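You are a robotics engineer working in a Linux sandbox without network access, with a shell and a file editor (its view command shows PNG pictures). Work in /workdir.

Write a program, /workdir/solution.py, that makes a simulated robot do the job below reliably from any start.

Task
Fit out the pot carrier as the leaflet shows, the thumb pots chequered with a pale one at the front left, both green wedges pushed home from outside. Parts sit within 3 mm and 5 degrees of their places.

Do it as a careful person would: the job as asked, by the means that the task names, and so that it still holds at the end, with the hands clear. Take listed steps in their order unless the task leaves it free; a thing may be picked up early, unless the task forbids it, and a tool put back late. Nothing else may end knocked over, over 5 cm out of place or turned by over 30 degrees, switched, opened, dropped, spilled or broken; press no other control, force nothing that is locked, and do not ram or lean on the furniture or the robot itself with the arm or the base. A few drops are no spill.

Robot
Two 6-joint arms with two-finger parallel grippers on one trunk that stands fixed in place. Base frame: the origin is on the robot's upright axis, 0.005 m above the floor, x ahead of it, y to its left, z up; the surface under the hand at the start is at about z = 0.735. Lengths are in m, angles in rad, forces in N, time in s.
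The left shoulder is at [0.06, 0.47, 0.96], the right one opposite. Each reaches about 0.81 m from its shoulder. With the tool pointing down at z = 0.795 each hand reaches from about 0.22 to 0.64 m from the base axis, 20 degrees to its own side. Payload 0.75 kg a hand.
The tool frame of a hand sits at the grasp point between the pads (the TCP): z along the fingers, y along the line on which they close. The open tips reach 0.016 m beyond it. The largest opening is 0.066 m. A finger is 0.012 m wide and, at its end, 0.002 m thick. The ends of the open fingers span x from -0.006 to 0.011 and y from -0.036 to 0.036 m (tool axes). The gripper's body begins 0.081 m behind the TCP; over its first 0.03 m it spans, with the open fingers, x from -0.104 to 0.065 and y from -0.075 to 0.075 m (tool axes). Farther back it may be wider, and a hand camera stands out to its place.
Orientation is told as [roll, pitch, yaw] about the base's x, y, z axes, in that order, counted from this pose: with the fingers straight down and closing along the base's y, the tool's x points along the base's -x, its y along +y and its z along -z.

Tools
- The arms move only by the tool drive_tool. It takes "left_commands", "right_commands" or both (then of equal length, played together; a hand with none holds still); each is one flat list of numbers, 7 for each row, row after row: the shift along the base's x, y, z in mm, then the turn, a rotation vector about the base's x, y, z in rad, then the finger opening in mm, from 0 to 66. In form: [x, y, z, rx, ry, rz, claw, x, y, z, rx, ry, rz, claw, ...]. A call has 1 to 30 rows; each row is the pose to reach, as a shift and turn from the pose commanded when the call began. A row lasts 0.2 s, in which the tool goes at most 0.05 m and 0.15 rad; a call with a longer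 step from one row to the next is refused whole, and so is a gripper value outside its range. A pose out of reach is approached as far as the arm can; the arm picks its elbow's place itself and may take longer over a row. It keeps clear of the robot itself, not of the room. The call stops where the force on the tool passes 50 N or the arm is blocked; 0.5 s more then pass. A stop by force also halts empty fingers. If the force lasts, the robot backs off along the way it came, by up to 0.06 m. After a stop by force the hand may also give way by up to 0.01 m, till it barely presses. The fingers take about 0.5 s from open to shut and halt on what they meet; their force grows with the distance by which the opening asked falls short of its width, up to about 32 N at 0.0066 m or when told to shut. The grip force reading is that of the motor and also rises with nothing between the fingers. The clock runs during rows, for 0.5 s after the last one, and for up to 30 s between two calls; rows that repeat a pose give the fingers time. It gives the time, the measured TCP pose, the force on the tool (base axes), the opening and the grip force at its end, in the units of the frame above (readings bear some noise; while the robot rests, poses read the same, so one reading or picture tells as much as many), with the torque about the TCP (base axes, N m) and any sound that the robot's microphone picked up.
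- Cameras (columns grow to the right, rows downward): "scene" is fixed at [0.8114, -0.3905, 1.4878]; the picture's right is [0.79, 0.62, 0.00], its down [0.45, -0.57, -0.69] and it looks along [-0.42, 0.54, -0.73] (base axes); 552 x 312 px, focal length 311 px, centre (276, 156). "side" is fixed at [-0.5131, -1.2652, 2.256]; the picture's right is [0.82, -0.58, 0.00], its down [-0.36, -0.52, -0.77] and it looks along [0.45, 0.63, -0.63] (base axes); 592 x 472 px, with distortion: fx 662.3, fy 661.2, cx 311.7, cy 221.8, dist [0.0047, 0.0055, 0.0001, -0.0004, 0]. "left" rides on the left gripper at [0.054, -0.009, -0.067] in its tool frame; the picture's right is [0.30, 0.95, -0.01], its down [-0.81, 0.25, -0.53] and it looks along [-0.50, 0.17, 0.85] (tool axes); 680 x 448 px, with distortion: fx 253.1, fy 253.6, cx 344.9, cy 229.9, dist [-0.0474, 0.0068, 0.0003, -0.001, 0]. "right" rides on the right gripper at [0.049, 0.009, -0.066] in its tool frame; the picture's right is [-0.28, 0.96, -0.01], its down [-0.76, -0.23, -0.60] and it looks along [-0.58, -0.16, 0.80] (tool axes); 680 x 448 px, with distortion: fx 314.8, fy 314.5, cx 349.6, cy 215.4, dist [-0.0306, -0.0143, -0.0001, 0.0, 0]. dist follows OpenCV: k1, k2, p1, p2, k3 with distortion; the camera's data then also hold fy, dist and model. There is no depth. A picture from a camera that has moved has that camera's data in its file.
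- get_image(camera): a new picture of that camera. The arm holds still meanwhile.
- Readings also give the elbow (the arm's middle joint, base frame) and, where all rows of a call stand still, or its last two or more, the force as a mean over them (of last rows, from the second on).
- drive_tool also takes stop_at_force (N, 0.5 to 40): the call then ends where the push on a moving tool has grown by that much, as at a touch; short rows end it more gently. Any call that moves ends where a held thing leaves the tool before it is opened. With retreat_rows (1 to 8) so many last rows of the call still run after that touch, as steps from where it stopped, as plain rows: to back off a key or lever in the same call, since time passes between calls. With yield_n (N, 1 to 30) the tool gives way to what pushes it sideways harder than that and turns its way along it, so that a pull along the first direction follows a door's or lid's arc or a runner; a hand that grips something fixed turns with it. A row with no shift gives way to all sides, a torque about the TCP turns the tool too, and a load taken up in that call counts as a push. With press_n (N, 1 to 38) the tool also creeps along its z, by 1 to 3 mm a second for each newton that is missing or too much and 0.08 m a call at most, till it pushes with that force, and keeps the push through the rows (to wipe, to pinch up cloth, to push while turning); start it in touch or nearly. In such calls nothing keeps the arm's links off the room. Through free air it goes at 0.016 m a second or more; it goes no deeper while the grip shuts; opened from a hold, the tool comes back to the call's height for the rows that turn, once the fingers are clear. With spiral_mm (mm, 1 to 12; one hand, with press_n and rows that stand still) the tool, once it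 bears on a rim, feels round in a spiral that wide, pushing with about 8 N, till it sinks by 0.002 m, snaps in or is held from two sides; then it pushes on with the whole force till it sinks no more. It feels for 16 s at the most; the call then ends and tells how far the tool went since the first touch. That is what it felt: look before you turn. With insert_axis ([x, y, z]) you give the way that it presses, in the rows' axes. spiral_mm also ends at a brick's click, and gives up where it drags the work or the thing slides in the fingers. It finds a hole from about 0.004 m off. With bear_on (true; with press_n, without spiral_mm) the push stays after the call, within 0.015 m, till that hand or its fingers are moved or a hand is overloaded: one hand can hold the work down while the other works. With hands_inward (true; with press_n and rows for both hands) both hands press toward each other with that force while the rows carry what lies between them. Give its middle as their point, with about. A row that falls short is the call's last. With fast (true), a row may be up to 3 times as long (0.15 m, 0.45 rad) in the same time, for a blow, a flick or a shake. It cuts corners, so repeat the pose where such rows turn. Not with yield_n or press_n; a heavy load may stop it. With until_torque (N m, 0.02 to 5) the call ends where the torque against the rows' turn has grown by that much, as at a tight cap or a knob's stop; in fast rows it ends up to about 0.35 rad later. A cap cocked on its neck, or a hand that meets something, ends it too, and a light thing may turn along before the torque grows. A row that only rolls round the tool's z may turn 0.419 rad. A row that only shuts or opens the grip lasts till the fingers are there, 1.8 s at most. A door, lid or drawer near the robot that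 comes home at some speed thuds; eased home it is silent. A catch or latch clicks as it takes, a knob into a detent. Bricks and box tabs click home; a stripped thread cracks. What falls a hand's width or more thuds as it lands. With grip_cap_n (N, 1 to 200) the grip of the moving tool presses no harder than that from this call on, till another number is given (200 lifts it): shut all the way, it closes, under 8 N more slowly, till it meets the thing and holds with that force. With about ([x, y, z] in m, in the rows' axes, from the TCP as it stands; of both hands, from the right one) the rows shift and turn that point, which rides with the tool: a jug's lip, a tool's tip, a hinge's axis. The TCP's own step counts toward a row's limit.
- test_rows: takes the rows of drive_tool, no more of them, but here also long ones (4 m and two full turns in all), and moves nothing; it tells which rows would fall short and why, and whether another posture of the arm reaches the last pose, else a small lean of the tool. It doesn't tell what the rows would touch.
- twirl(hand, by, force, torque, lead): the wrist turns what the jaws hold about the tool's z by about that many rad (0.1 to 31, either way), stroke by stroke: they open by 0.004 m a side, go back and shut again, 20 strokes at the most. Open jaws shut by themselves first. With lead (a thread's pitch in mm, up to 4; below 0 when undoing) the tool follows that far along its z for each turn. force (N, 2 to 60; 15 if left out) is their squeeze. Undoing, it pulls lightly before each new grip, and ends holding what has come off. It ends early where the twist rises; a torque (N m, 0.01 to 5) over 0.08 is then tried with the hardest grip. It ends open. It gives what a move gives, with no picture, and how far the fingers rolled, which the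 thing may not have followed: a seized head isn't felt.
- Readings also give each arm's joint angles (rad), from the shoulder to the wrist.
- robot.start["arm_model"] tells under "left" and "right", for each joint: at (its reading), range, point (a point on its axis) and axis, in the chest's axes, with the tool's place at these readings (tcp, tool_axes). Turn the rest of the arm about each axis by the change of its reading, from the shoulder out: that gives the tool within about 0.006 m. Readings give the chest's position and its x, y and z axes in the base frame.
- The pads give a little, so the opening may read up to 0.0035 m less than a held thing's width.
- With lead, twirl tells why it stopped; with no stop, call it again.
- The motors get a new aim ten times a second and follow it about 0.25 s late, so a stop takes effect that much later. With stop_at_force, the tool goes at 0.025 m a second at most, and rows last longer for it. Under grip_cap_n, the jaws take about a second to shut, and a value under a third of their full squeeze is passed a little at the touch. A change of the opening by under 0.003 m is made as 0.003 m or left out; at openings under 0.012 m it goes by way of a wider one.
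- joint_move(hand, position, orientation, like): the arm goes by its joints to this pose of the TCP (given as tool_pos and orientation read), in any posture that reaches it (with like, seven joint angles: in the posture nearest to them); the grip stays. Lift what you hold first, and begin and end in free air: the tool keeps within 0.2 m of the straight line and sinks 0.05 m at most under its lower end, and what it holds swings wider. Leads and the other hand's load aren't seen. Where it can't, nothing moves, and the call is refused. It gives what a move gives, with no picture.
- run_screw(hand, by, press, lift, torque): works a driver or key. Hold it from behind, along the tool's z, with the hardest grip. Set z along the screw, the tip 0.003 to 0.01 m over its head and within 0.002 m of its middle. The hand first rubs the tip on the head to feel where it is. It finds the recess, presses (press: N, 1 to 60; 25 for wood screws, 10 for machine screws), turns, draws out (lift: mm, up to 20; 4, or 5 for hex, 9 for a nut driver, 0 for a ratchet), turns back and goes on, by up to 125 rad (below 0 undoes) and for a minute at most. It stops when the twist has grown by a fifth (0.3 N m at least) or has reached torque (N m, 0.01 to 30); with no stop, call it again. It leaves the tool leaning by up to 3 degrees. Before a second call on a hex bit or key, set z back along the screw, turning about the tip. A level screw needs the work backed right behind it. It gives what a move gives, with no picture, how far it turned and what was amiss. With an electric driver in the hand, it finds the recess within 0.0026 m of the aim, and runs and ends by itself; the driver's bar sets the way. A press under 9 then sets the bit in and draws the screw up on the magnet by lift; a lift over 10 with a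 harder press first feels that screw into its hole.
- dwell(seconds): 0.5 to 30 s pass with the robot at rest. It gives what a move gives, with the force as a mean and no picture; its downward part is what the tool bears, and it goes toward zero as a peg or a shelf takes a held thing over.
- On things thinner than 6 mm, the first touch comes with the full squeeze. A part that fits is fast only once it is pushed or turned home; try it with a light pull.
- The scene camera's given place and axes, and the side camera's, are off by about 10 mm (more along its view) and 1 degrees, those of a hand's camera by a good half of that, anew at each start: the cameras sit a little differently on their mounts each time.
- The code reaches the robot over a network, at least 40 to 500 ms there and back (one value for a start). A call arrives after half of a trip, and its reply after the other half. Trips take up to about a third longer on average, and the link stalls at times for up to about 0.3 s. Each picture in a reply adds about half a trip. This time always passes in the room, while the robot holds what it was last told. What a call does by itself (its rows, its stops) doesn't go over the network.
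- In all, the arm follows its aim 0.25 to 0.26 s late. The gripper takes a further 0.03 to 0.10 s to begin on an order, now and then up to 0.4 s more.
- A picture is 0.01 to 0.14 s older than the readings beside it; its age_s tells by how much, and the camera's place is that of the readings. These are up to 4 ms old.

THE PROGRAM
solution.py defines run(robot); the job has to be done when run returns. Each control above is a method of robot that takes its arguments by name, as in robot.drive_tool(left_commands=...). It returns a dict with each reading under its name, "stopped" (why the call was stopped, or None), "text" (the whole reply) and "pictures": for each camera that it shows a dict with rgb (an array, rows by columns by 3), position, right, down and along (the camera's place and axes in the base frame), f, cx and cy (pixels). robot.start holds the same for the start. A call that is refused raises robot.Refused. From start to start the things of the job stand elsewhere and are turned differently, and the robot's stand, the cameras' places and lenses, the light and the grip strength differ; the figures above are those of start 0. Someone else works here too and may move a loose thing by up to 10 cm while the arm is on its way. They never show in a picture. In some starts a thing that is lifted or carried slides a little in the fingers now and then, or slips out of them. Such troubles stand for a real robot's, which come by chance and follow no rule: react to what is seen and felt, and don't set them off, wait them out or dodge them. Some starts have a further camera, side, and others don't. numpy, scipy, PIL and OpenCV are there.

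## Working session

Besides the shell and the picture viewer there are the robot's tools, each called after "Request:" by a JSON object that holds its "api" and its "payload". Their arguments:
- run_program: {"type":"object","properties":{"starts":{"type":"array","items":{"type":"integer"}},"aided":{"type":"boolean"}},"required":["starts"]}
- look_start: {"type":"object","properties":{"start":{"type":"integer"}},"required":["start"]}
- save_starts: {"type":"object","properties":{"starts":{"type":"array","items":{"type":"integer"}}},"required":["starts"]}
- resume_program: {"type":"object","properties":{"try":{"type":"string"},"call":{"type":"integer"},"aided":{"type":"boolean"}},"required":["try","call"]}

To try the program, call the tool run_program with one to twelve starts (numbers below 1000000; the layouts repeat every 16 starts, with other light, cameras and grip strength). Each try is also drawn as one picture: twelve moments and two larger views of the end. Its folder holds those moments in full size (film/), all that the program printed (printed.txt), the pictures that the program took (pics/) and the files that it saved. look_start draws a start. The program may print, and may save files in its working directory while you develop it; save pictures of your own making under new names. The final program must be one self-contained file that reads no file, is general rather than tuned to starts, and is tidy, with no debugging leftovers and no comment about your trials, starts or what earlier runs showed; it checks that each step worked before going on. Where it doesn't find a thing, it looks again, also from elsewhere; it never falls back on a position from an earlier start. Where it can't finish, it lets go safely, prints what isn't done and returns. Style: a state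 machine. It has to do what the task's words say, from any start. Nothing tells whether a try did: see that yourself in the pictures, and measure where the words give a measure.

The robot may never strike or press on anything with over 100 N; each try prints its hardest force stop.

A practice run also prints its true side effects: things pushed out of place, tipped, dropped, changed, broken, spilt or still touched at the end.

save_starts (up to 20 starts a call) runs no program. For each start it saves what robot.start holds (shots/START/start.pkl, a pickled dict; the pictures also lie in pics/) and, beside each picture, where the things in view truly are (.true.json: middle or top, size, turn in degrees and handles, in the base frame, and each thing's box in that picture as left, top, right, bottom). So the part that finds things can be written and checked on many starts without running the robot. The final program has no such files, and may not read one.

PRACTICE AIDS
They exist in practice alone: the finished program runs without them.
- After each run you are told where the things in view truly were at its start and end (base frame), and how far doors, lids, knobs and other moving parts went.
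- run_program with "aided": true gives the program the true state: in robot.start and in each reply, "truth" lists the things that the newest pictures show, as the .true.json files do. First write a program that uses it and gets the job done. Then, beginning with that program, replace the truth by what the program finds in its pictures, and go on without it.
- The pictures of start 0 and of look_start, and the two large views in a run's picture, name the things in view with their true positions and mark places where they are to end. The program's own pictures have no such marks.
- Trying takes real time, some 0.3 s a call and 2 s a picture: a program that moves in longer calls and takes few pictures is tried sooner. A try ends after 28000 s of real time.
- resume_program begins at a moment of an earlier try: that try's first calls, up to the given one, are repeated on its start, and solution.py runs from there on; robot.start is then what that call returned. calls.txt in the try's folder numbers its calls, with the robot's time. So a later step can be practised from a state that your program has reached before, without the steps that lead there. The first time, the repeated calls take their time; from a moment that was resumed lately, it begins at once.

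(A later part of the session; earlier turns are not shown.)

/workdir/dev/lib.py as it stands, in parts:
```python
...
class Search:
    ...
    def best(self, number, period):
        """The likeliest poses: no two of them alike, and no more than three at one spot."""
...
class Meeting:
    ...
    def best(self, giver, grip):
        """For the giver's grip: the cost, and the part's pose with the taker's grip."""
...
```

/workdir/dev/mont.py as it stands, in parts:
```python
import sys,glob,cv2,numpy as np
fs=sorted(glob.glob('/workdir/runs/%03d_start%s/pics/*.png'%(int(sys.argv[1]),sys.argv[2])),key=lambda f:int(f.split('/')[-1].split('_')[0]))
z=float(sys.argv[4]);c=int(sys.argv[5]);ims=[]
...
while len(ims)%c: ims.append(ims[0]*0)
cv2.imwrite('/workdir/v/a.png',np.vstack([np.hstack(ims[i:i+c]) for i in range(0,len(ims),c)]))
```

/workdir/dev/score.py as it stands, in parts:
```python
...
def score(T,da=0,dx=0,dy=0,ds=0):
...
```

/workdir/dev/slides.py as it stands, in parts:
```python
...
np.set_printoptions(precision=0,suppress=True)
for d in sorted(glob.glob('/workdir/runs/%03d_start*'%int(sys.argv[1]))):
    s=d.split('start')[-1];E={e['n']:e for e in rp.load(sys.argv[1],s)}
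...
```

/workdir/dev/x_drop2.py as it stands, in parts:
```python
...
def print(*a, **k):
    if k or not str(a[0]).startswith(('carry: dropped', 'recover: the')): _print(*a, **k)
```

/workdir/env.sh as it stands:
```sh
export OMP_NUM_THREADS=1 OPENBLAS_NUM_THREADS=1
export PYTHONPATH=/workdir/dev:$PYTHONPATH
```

Request:
{"api": "run_program", "payload": {"starts": [224,225,228,229,230,231,232,233], "aided": false}}

```text
start 224: the program ran to its end; ended at 1288 s after 768 calls; force stops 0; side effects: none; picture: runs/035_start224/film.png
truly, at the start (base frame, m): pot carrier middle [0.471, 0.152, 0.812], turned -90.0 degrees; long divider middle [0.451, 0.384, 0.754], turned 1.0 degrees; black sign middle [0.284, 0.448, 0.766], turned -89.0 degrees; short divider middle [0.332, 0.482, 0.75], turned 118.0 degrees; short divider middle [0.633, 0.538, 0.75], turned -79.0 degrees; short divider middle [0.595, 0.263, 0.75], turned -81.0 degrees; pale thumb pot middle [0.291, -0.017, 0.769], turned -68.0 degrees; dark thumb pot middle [0.57, -0.071, 0.769], turned -164.0 degrees; dark thumb pot middle [0.403, -0.127, 0.769], turned -84.0 degrees; pale thumb pot middle [0.407, -0.048, 0.769], turned -67.0 degrees; pale thumb pot middle [0.475, -0.122, 0.769], turned -89.0 degrees; dark thumb pot middle [0.474, -0.027, 0.769], turned -89.0 degrees; dark thumb pot middle [0.61, -0.156, 0.769], turned -42.0 degrees; pale thumb pot middle [0.318, -0.135, 0.769], turned 77.0 degrees; carrier handle middle [0.359, 0.172, 0.741], turned -86.0 degrees; locking wedge middle [0.291, 0.24, 0.739], turned -98.0 degrees
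truly, at the end (base frame, m): pot carrier middle [0.473, 0.149, 0.812], turned -90.0 degrees; long divider middle [0.478, 0.149, 0.758], turned -90.0 degrees; black sign middle [0.409, 0.149, 0.77], turned -90.0 degrees; short divider middle [0.478, 0.148, 0.758], turned 0.0 degrees; short divider middle [0.478, 0.088, 0.758], turned 180.0 degrees; short divider middle [0.478, 0.209, 0.758], turned 0.0 degrees; pale thumb pot middle [0.448, 0.24, 0.776], turned 89.0 degrees; dark thumb pot middle [0.448, 0.058, 0.776], turned -91.0 degrees; dark thumb pot middle [0.509, 0.24, 0.776], turned 89.0 degrees; pale thumb pot middle [0.508, 0.18, 0.776], turned 90.0 degrees; pale thumb pot middle [0.507, 0.057, 0.776], turned -91.0 degrees; dark thumb pot middle [0.447, 0.179, 0.776], turned -91.0 degrees; dark thumb pot middle [0.509, 0.119, 0.776], turned 89.0 degrees; pale thumb pot middle [0.448, 0.119, 0.776], turned 90.0 degrees; carrier handle middle [0.478, 0.148, 0.863], turned -90.0 degrees; locking wedge middle [0.477, 0.018, 0.873], turned 90.0 degrees
The pot carrier is fitted out.

start 225: the program ran to its end; ended at 1805 s after 982 calls; force stops 0; side effects: none; picture: runs/035_start225/film.png
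truly, at the start (base frame, m): pot carrier middle [0.541, 0.16, 0.811], turned -91.0 degrees; long divider middle [0.548, 0.395, 0.755], turned -5.0 degrees; black sign middle [0.389, 0.477, 0.767], turned -95.0 degrees; short divider middle [0.675, 0.356, 0.751], turned -8.0 degrees; short divider middle [0.759, 0.444, 0.751], turned 170.0 degrees; short divider middle [0.645, 0.495, 0.751], turned -77.0 degrees; pale thumb pot middle [0.542, -0.193, 0.769], turned -88.0 degrees; dark thumb pot middle [0.338, -0.078, 0.769], turned -103.0 degrees; dark thumb pot middle [0.472, -0.163, 0.769], turned -90.0 degrees; pale thumb pot middle [0.476, -0.069, 0.769], turned -109.0 degrees; pale thumb pot middle [0.528, -0.017, 0.769], turned -1.0 degrees; dark thumb pot middle [0.393, 0.0, 0.769], turned 68.0 degrees; dark thumb pot middle [0.591, -0.088, 0.769], turned -96.0 degrees; pale thumb pot middle [0.641, -0.003, 0.769], turned -86.0 degrees; carrier handle middle [0.429, 0.205, 0.742], turned -92.0 degrees; locking wedge middle [0.516, 0.352, 0.741], turned -83.0 degrees
truly, at the end (base frame, m): pot carrier middle [0.519, 0.155, 0.811], turned -96.0 degrees; long divider middle [0.524, 0.154, 0.759], turned -96.0 degrees; black sign middle [0.457, 0.161, 0.771], turned 85.0 degrees; short divider middle [0.523, 0.154, 0.759], turned -6.0 degrees; short divider middle [0.518, 0.096, 0.759], turned 174.0 degrees; short divider middle [0.53, 0.213, 0.759], turned 174.0 degrees; pale thumb pot middle [0.503, 0.246, 0.777], turned -96.0 degrees; dark thumb pot middle [0.498, 0.186, 0.777], turned 84.0 degrees; dark thumb pot middle [0.551, 0.122, 0.777], turned 84.0 degrees; pale thumb pot middle [0.555, 0.181, 0.777], turned -97.0 degrees; pale thumb pot middle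 [0.491, 0.128, 0.777], turned 84.0 degrees; dark thumb pot middle [0.563, 0.24, 0.777], turned -96.0 degrees; dark thumb pot middle [0.486, 0.069, 0.777], turned 84.0 degrees; pale thumb pot middle [0.544, 0.062, 0.777], turned -96.0 degrees; carrier handle middle [0.524, 0.155, 0.861], turned -96.0 degrees; locking wedge middle [0.511, 0.028, 0.871], turned 84.0 degrees
grip: the fingers don't get round the pot
grip: the fingers don't get round the pot
The pot carrier is fitted out.

start 228: the program ran to its end; ended at 1685 s after 995 calls; force stops 0; side effects: none; picture: runs/035_start228/film.png
truly, at the start (base frame, m): pot carrier middle [0.551, 0.156, 0.814], turned -109.0 degrees; long divider middle [0.582, 0.557, 0.754], turned 178.0 degrees; black sign middle [0.372, 0.46, 0.77], turned -94.0 degrees; short divider middle [0.53, 0.319, 0.754], turned -156.0 degrees; short divider middle [0.622, 0.376, 0.756], turned -3.0 degrees; short divider middle [0.429, 0.521, 0.754], turned 129.0 degrees; pale thumb pot middle [0.612, -0.134, 0.772], turned -80.0 degrees; dark thumb pot middle [0.444, -0.181, 0.772], turned -90.0 degrees; dark thumb pot middle [0.521, -0.075, 0.772], turned -106.0 degrees; pale thumb pot middle [0.461, -0.021, 0.772], turned -70.0 degrees; pale thumb pot middle [0.517, -0.155, 0.772], turned -108.0 degrees; dark thumb pot middle [0.369, -0.021, 0.772], turned -93.0 degrees; dark thumb pot middle [0.438, -0.111, 0.772], turned -77.0 degrees; pale thumb pot middle [0.62, -0.015, 0.772], turned -99.0 degrees; carrier handle middle [0.423, 0.201, 0.745], turned -100.0 degrees; locking wedge middle [0.359, 0.216, 0.744], turned 68.0 degrees
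truly, at the end (base frame, m): pot carrier middle [0.529, 0.183, 0.814], turned -105.0 degrees; long divider middle [0.533, 0.182, 0.762], turned 75.0 degrees; black sign middle [0.467, 0.198, 0.774], turned 75.0 degrees; short divider middle [0.533, 0.181, 0.762], turned 165.0 degrees; short divider middle [0.518, 0.124, 0.762], turned -15.0 degrees; short divider middle [0.548, 0.238, 0.762], turned -15.0 degrees; pale thumb pot middle [0.499, 0.16, 0.78], turned 75.0 degrees; dark thumb pot middle [0.555, 0.146, 0.78], turned -106.0 degrees; dark thumb pot middle [0.481, 0.104, 0.78], turned -105.0 degrees; pale thumb pot middle [0.57, 0.202, 0.78], turned 75.0 degrees; pale thumb pot middle [0.528, 0.275, 0.78], turned 75.0 degrees; dark thumb pot middle [0.586, 0.26, 0.78], turned 75.0 degrees; dark thumb pot middle [0.513, 0.217, 0.78], turned -105.0 degrees; pale thumb pot middle [0.539, 0.088, 0.78], turned -105.0 degrees; carrier handle middle [0.533, 0.182, 0.865], turned -105.0 degrees; locking wedge middle [0.566, 0.306, 0.875], turned -105.0 degrees
The pot carrier is fitted out.

start 229: the program ran to its end; ended at 1442 s after 922 calls; force stops 0; side effects: none; picture: runs/035_start229/film.png
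truly, at the start (base frame, m): pot carrier middle [0.515, 0.149, 0.824], turned -98.0 degrees; long divider middle [0.512, 0.335, 0.765], turned -6.0 degrees; black sign middle [0.355, 0.418, 0.778], turned -96.0 degrees; short divider middle [0.609, 0.156, 0.761], turned -98.0 degrees; short divider middle [0.698, 0.359, 0.761], turned -115.0 degrees; short divider middle [0.546, 0.512, 0.761], turned 166.0 degrees; pale thumb pot middle [0.324, -0.107, 0.78], turned -98.0 degrees; dark thumb pot middle [0.572, -0.104, 0.78], turned -74.0 degrees; dark thumb pot middle [0.388, -0.176, 0.78], turned 62.0 degrees; pale thumb pot middle [0.4, -0.092, 0.78], turned -104.0 degrees; pale thumb pot middle [0.498, -0.059, 0.78], turned -127.0 degrees; dark thumb pot middle [0.504, -0.19, 0.78], turned -83.0 degrees; dark thumb pot middle [0.58, -0.208, 0.78], turned -123.0 degrees; pale thumb pot middle [0.398, -0.268, 0.78], turned -107.0 degrees; carrier handle middle [0.403, 0.132, 0.752], turned -95.0 degrees; locking wedge middle [0.319, 0.183, 0.75], turned -106.0 degrees
truly, at the end (base frame, m): pot carrier middle [0.508, 0.154, 0.824], turned -90.0 degrees; long divider middle [0.513, 0.153, 0.769], turned -91.0 degrees; black sign middle [0.442, 0.153, 0.782], turned -91.0 degrees; short divider middle [0.512, 0.091, 0.769], turned 0.0 degrees; short divider middle [0.513, 0.215, 0.769], turned 180.0 degrees; short divider middle [0.513, 0.153, 0.769], turned 180.0 degrees; pale thumb pot middle [0.483, 0.245, 0.788], turned 90.0 degrees; dark thumb pot middle [0.482, 0.061, 0.788], turned 90.0 degrees; dark thumb pot middle [0.482, 0.183, 0.788], turned 89.0 degrees; pale thumb pot middle [0.543, 0.184, 0.788], turned -90.0 degrees; pale thumb pot middle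 [0.542, 0.06, 0.788], turned 89.0 degrees; dark thumb pot middle [0.543, 0.246, 0.788], turned 90.0 degrees; dark thumb pot middle [0.544, 0.121, 0.788], turned -91.0 degrees; pale thumb pot middle [0.482, 0.124, 0.788], turned 90.0 degrees; carrier handle middle [0.513, 0.154, 0.877], turned 90.0 degrees; locking wedge middle [0.512, 0.02, 0.887], turned 89.0 degrees
grip: the pot has moved
The pot carrier is fitted out.

start 230: the program ran to its end; ended at 1559 s after 974 calls; force stops 0; side effects: none; picture: runs/035_start230/film.png
truly, at the start (base frame, m): pot carrier middle [0.563, 0.171, 0.82], turned -71.0 degrees; long divider middle [0.517, 0.353, 0.764], turned 0.0 degrees; black sign middle [0.352, 0.421, 0.776], turned -90.0 degrees; short divider middle [0.517, 0.398, 0.764], turned 0.0 degrees; short divider middle [0.517, 0.443, 0.764], turned 0.0 degrees; short divider middle [0.663, 0.475, 0.76], turned 110.0 degrees; pale thumb pot middle [0.508, -0.21, 0.778], turned -94.0 degrees; dark thumb pot middle [0.365, -0.069, 0.778], turned -102.0 degrees; dark thumb pot middle [0.54, -0.054, 0.778], turned -141.0 degrees; pale thumb pot middle [0.367, -0.157, 0.778], turned -85.0 degrees; pale thumb pot middle [0.432, -0.173, 0.778], turned -71.0 degrees; dark thumb pot middle [0.633, -0.025, 0.778], turned 88.0 degrees; dark thumb pot middle [0.623, -0.209, 0.778], turned -76.0 degrees; pale thumb pot middle [0.453, -0.073, 0.778], turned -86.0 degrees; carrier handle middle [0.402, 0.157, 0.751], turned -98.0 degrees; locking wedge middle [0.33, 0.149, 0.749], turned -118.0 degrees
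truly, at the end (base frame, m): pot carrier middle [0.548, 0.155, 0.82], turned -75.0 degrees; long divider middle [0.553, 0.156, 0.767], turned -75.0 degrees; black sign middle [0.488, 0.138, 0.78], turned -75.0 degrees; short divider middle [0.538, 0.213, 0.767], turned -165.0 degrees; short divider middle [0.552, 0.156, 0.767], turned -165.0 degrees; short divider middle [0.568, 0.099, 0.767], turned -165.0 degrees; pale thumb pot middle [0.604, 0.078, 0.786], turned -74.0 degrees; dark thumb pot middle [0.558, 0.25, 0.786], turned 105.0 degrees; dark thumb pot middle [0.516, 0.178, 0.786], turned -75.0 degrees; pale thumb pot middle [0.574, 0.192, 0.786], turned -75.0 degrees; pale thumb pot middle [0.531, 0.12, 0.786], turned -75.0 degrees; dark thumb pot middle [0.547, 0.063, 0.786], turned -74.0 degrees; dark thumb pot middle [0.589, 0.135, 0.786], turned -75.0 degrees; pale thumb pot middle [0.502, 0.234, 0.786], turned 104.0 degrees; carrier handle middle [0.553, 0.156, 0.87], turned 105.0 degrees; locking wedge middle [0.519, 0.281, 0.88], turned -74.0 degrees
The pot carrier is fitted out.

start 231: the program ran to its end; ended at 1080 s after 684 calls; force stops 0; side effects: none; picture: runs/035_start231/film.png
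truly, at the start (base frame, m): pot carrier middle [0.48, 0.163, 0.818], turned -91.0 degrees; long divider middle [0.49, 0.371, 0.764], turned -4.0 degrees; black sign middle [0.33, 0.449, 0.775], turned -94.0 degrees; short divider middle [0.411, 0.469, 0.76], turned 93.0 degrees; short divider middle [0.357, 0.508, 0.76], turned -72.0 degrees; short divider middle [0.61, 0.336, 0.76], turned 15.0 degrees; pale thumb pot middle [0.526, -0.174, 0.777], turned -100.0 degrees; dark thumb pot middle [0.376, -0.027, 0.777], turned -72.0 degrees; dark thumb pot middle [0.308, -0.04, 0.777], turned -89.0 degrees; pale thumb pot middle [0.451, -0.021, 0.777], turned -5.0 degrees; pale thumb pot middle [0.448, -0.133, 0.777], turned -120.0 degrees; dark thumb pot middle [0.513, -0.003, 0.777], turned -82.0 degrees; dark thumb pot middle [0.313, -0.106, 0.777], turned 127.0 degrees; pale thumb pot middle [0.548, -0.08, 0.777], turned -118.0 degrees; carrier handle middle [0.381, 0.173, 0.751], turned -93.0 degrees; locking wedge middle [0.323, 0.165, 0.75], turned -93.0 degrees
truly, at the end (base frame, m): pot carrier middle [0.482, 0.159, 0.818], turned -91.0 degrees; long divider middle [0.487, 0.158, 0.767], turned -91.0 degrees; black sign middle [0.422, 0.159, 0.779], turned -91.0 degrees; short divider middle [0.488, 0.216, 0.767], turned 179.0 degrees; short divider middle [0.485, 0.101, 0.767], turned 179.0 degrees; short divider middle [0.486, 0.158, 0.767], turned -1.0 degrees; pale thumb pot middle [0.457, 0.13, 0.785], turned 89.0 degrees; dark thumb pot middle [0.514, 0.129, 0.785], turned -92.0 degrees; dark thumb pot middle [0.458, 0.186, 0.785], turned -92.0 degrees; pale thumb pot middle [0.459, 0.245, 0.785], turned 88.0 degrees; pale thumb pot middle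 [0.516, 0.186, 0.785], turned -91.0 degrees; dark thumb pot middle [0.456, 0.073, 0.785], turned -92.0 degrees; dark thumb pot middle [0.517, 0.245, 0.785], turned -91.0 degrees; pale thumb pot middle [0.513, 0.072, 0.785], turned -92.0 degrees; carrier handle middle [0.486, 0.159, 0.867], turned -91.0 degrees; locking wedge middle [0.484, 0.034, 0.877], turned 89.0 degrees
The pot carrier is fitted out.

start 232: the program ran to its end; ended at 1441 s after 857 calls; force stops 0; side effects: none; picture: runs/035_start232/film.png
truly, at the start (base frame, m): pot carrier middle [0.469, 0.159, 0.818], turned -103.0 degrees; long divider middle [0.439, 0.376, 0.761], turned -1.0 degrees; black sign middle [0.275, 0.447, 0.773], turned -91.0 degrees; short divider middle [0.297, 0.511, 0.757], turned -79.0 degrees; short divider middle [0.581, 0.536, 0.757], turned 153.0 degrees; short divider middle [0.559, 0.459, 0.757], turned 91.0 degrees; pale thumb pot middle [0.311, -0.073, 0.776], turned 138.0 degrees; dark thumb pot middle [0.627, -0.067, 0.776], turned -65.0 degrees; dark thumb pot middle [0.378, -0.032, 0.776], turned -77.0 degrees; pale thumb pot middle [0.46, -0.138, 0.776], turned 109.0 degrees; pale thumb pot middle [0.461, -0.05, 0.776], turned -115.0 degrees; dark thumb pot middle [0.394, -0.147, 0.776], turned -89.0 degrees; dark thumb pot middle [0.558, -0.171, 0.776], turned 4.0 degrees; pale thumb pot middle [0.274, -0.139, 0.776], turned -104.0 degrees; carrier handle middle [0.364, 0.185, 0.748], turned -104.0 degrees; locking wedge middle [0.303, 0.294, 0.747], turned 153.0 degrees
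truly, at the end (base frame, m): pot carrier middle [0.469, 0.156, 0.818], turned -102.0 degrees; long divider middle [0.474, 0.155, 0.765], turned -102.0 degrees; black sign middle [0.407, 0.17, 0.777], turned -102.0 degrees; short divider middle [0.487, 0.214, 0.765], turned 168.0 degrees; short divider middle [0.46, 0.096, 0.765], turned -12.0 degrees; short divider middle [0.473, 0.155, 0.765], turned -12.0 degrees; pale thumb pot middle [0.463, 0.251, 0.783], turned -102.0 degrees; dark thumb pot middle [0.424, 0.074, 0.783], turned -102.0 degrees; dark thumb pot middle [0.45, 0.19, 0.783], turned 78.0 degrees; pale thumb pot middle [0.439, 0.132, 0.783], turned -102.0 degrees; pale thumb pot middle [0.484, 0.06, 0.783], turned 77.0 degrees; dark thumb pot middle [0.523, 0.238, 0.783], turned 78.0 degrees; dark thumb pot middle [0.495, 0.121, 0.783], turned -103.0 degrees; pale thumb pot middle [0.51, 0.179, 0.783], turned 78.0 degrees; carrier handle middle [0.473, 0.155, 0.87], turned 78.0 degrees; locking wedge middle [0.446, 0.028, 0.88], turned 77.0 degrees
set_down: the pot can't be seen against the carrier
set_down: the pot can't be seen against the carrier
The pot carrier is fitted out.

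start 233: the program ran to its end; ended at 1588 s after 934 calls; force stops 0; side effects: none; picture: runs/035_start233/film.png
truly, at the start (base frame, m): pot carrier middle [0.506, 0.103, 0.815], turned -89.0 degrees; long divider middle [0.646, 0.45, 0.756], turned 76.0 degrees; black sign middle [0.346, 0.428, 0.772], turned -95.0 degrees; short divider middle [0.612, 0.252, 0.756], turned -77.0 degrees; short divider middle [0.442, 0.471, 0.756], turned -112.0 degrees; short divider middle [0.524, 0.422, 0.756], turned 94.0 degrees; pale thumb pot middle [0.343, -0.118, 0.774], turned -105.0 degrees; dark thumb pot middle [0.641, -0.016, 0.774], turned -103.0 degrees; dark thumb pot middle [0.414, -0.083, 0.774], turned -118.0 degrees; pale thumb pot middle [0.402, -0.174, 0.774], turned 76.0 degrees; pale thumb pot middle [0.523, -0.07, 0.774], turned 43.0 degrees; dark thumb pot middle [0.51, -0.147, 0.774], turned -85.0 degrees; dark thumb pot middle [0.312, 0.011, 0.774], turned -149.0 degrees; pale thumb pot middle [0.631, -0.136, 0.774], turned -109.0 degrees; carrier handle middle [0.405, 0.149, 0.748], turned 88.0 degrees; locking wedge middle [0.347, 0.279, 0.746], turned 111.0 degrees
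truly, at the end (base frame, m): pot carrier middle [0.498, 0.121, 0.815], turned -85.0 degrees; long divider middle [0.503, 0.12, 0.763], turned -85.0 degrees; black sign middle [0.437, 0.115, 0.775], turned -85.0 degrees; short divider middle [0.502, 0.121, 0.763], turned 5.0 degrees; short divider middle [0.498, 0.178, 0.763], turned -175.0 degrees; short divider middle [0.507, 0.063, 0.763], turned 5.0 degrees; pale thumb pot middle [0.468, 0.204, 0.781], turned 96.0 degrees; dark thumb pot middle [0.481, 0.033, 0.781], turned -86.0 degrees; dark thumb pot middle [0.473, 0.148, 0.781], turned -86.0 degrees; pale thumb pot middle [0.53, 0.151, 0.781], turned -86.0 degrees; pale thumb pot middle [0.539, 0.037, 0.781], turned 94.0 degrees; dark thumb pot middle [0.534, 0.095, 0.781], turned -86.0 degrees; dark thumb pot middle [0.524, 0.21, 0.781], turned 96.0 degrees; pale thumb pot middle [0.475, 0.09, 0.781], turned 94.0 degrees; carrier handle middle [0.502, 0.121, 0.863], turned -86.0 degrees; locking wedge middle [0.512, -0.003, 0.873], turned 94.0 degrees
The pot carrier is fitted out.
```

```bash
cd /workdir && . env.sh && cat > dev/endscore.py <<'EOF'
# endscore.py < lines "start: x y z yaw ; ..." (16 things in the reply's order, mm)
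import sys, score
N=['pot carrier','long divider','sign']+['short divider']*3+[c+' thumb pot' for c in 'pale dark dark pale pale dark dark pale'.split()]+['handle','wedge']
for l in sys.stdin:
    s,r=l.split(':');T=[]
    for n,p in zip(N,r.split(';')):
        v=list(map(float,p.split()));T.append(dict(name=n,centre=[a/1000 for a in v[:3]],yaw=v[3]))
    print(s,len(T),score.best(T))
EOF
cd dev && python3 endscore.py <<'EOF'
224:473 149 812 -90;478 149 758 -90;409 149 770 -90;478 148 758 0;478 88 758 180;478 209 758 0;448 240 776 89;448 58 776 -91;509 240 776 89;508 180 776 90;507 57 776 -91;447 179 776 -91;509 119 776 89;448 119 776 90;478 148 863 -90;477 18 873 90
225:519 155 811 -96;524 154 759 -96;457 161 771 85;523 154 759 -6;518 96 759 174;530 213 759 174;503 246 777 -96;498 186 777 84;551 122 777 84;555 181 777 -97;491 128 777 84;563 240 777 -96;486 69 777 84;544 62 777 -96;524 155 861 -96;511 28 871 84
228:529 183 814 -105;533 182 762 75;467 198 774 75;533 181 762 165;518 124 762 -15;548 238 762 -15;499 160 780 75;555 146 780 -106;481 104 780 -105;570 202 780 75;528 275 780 75;586 260 780 75;513 217 780 -105;539 88 780 -105;533 182 865 -105;566 306 875 -105
229:508 154 824 -90;513 153 769 -91;442 153 782 -91;512 91 769 0;513 215 769 180;513 153 769 180;483 245 788 90;482 61 788 90;482 183 788 89;543 184 788 -90;542 60 788 89;543 246 788 90;544 121 788 -91;482 124 788 90;513 154 877 90;512 20 887 89
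230:548 155 820 -75;553 156 767 -75;488 138 780 -75;538 213 767 -165;552 156 767 -165;568 99 767 -165;604 78 786 -74;558 250 786 105;516 178 786 -75;574 192 786 -75;531 120 786 -75;547 63 786 -74;589 135 786 -75;502 234 786 104;553 156 870 105;519 281 880 -74
231:482 159 818 -91;487 158 767 -91;422 159 779 -91;488 216 767 179;485 101 767 179;486 158 767 -1;457 130 785 89;514 129 785 -92;458 186 785 -92;459 245 785 88;516 186 785 -91;456 73 785 -92;517 245 785 -91;513 72 785 -92;486 159 867 -91;484 34 877 89
232:469 156 818 -102;474 155 765 -102;407 170 777 -102;487 214 765 168;460 96 765 -12;473 155 765 -12;463 251 783 -102;424 74 783 -102;450 190 783 78;439 132 783 -102;484 60 783 77;523 238 783 78;495 121 783 -103;510 179 783 78;473 155 870 78;446 28 880 77
233:498 121 815 -85;503 120 763 -85;437 115 775 -85;502 121 763 5;498 178 763 -175;507 63 763 5;468 204 781 96;481 33 781 -86;473 148 781 -86;530 151 781 -86;539 37 781 94;534 95 781 -86;524 210 781 96;475 90 781 94;502 121 863 -86;512 -3 873 94
EOF
cd .. && ls runs/035_start224/film | tail -5 && python3 -c "
import cv2;print(cv2.imread('runs/035_start224/film.png').shape)"
```

```text
224 16 lo 0.6/0 sh 0.7/0 si 0.6/0 ha 0.7/0 we 0.7/0 pa 1.3/1 da 1.1/1
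225 16 lo 0.9/0 sh 1.3/0 si 0.7/1 ha 0.9/0 we 0.4/0 pa 1.5/1 da 1.5/0
228 16 lo 1.2/0 sh 1.3/0 si 2.0/0 ha 1.2/0 we 2.2/0 pa 2.1/0 da 1.6/1
229 16 lo 0.7/1 sh 1.2/0 si 1.4/1 ha 1.1/0 we 1.5/1 pa 1.7/1 da 1.9/1
230 16 lo 0.3/0 sh 0.8/0 si 1.0/0 ha 0.3/0 we 2.2/1 pa 1.3/1 da 1.4/1
231 16 lo 0.9/0 sh 0.8/0 si 1.1/0 ha 0.8/0 we 1.5/0 pa 1.1/1 da 2.0/1
232 16 lo 1.3/0 sh 1.4/0 si 0.3/0 ha 1.3/0 we 1.4/1 pa 1.6/1 da 2.1/1
233 16 lo 1.0/0 sh 0.8/0 si 1.0/0 ha 1.2/1 we 0.8/1 pa 1.3/1 da 1.4/1
07_549s.png
08_765s.png
09_947s.png
10_1114s.png
11_1288s.png
(1000, 1280, 3)
```

View /workdir/runs/035_start230/film.png

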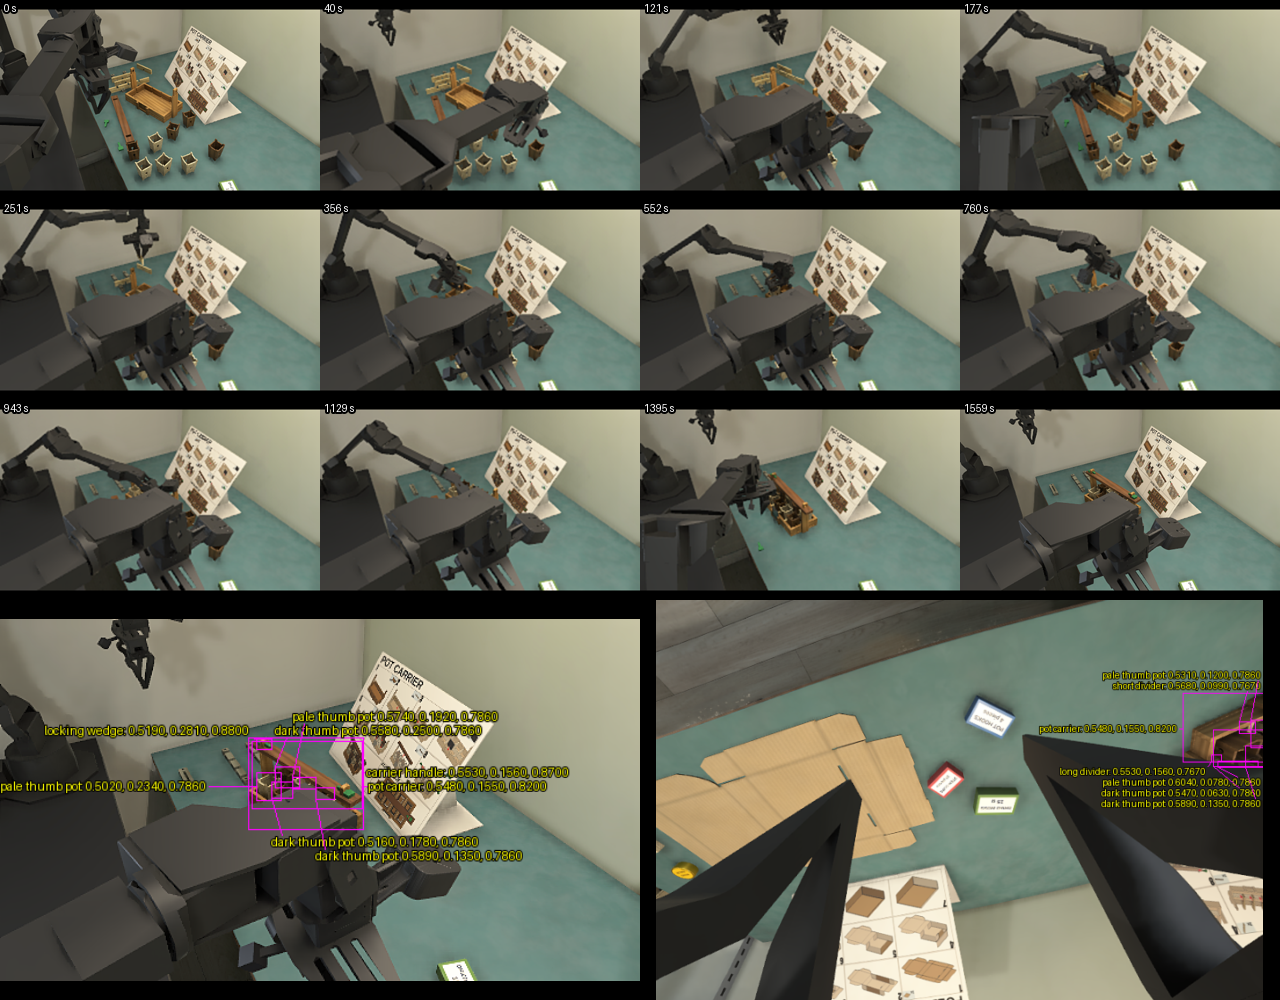

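```bash
cd /workdir && . env.sh && cat > dev/lastpics.py <<'EOF'
# lastpics.py run : crops round the wedges in the last two pictures of each start -> v/a.png
import sys,glob,cv2,numpy as np
ims=[]
for d in sorted(glob.glob('/workdir/runs/%03d_start*'%int(sys.argv[1]))):
    fs=sorted(glob.glob(d+'/pics/*.png'),key=lambda f:int(f.split('/')[-1].split('_')[0]))
    for f in fs[-2:]:
        im=cv2.imread(f);h=cv2.cvtColor(im,cv2.COLOR_BGR2HSV)
        m=((h[...,0]>45)&(h[...,0]<78)&(h[...,1]>130)&(h[...,2]>50)).astype(np.uint8)
        m=cv2.morphologyEx(m,cv2.MORPH_OPEN,np.ones((3,3)))
        w=cv2.dilate(((h[...,0]<25)&(h[...,1]>120)&(h[...,2]>50)).astype(np.uint8),np.ones((15,15)))
        p=np.argwhere(m&w)
        c=(p.min(0)+p.max(0))/2 if len(p) else np.array([224,340]);r=max(130,np.ptp(p,axis=0).max()/2+40) if len(p) else 224
        k=150/r;M=np.array([[k,0,150-k*c[1]],[0,k,130-k*c[0]]])
        o=cv2.warpAffine(im,M,(300,260));cv2.putText(o,d.split('start')[-1],(3,15),0,.5,(0,255,255));ims.append(o)
while len(ims)%4: ims.append(ims[0]*0)
cv2.imwrite('/workdir/v/a.png',np.vstack([np.hstack(ims[i:i+4]) for i in range(0,len(ims),4)]))
EOF
python3 dev/lastpics.py 35
```

```text
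(no output)
```

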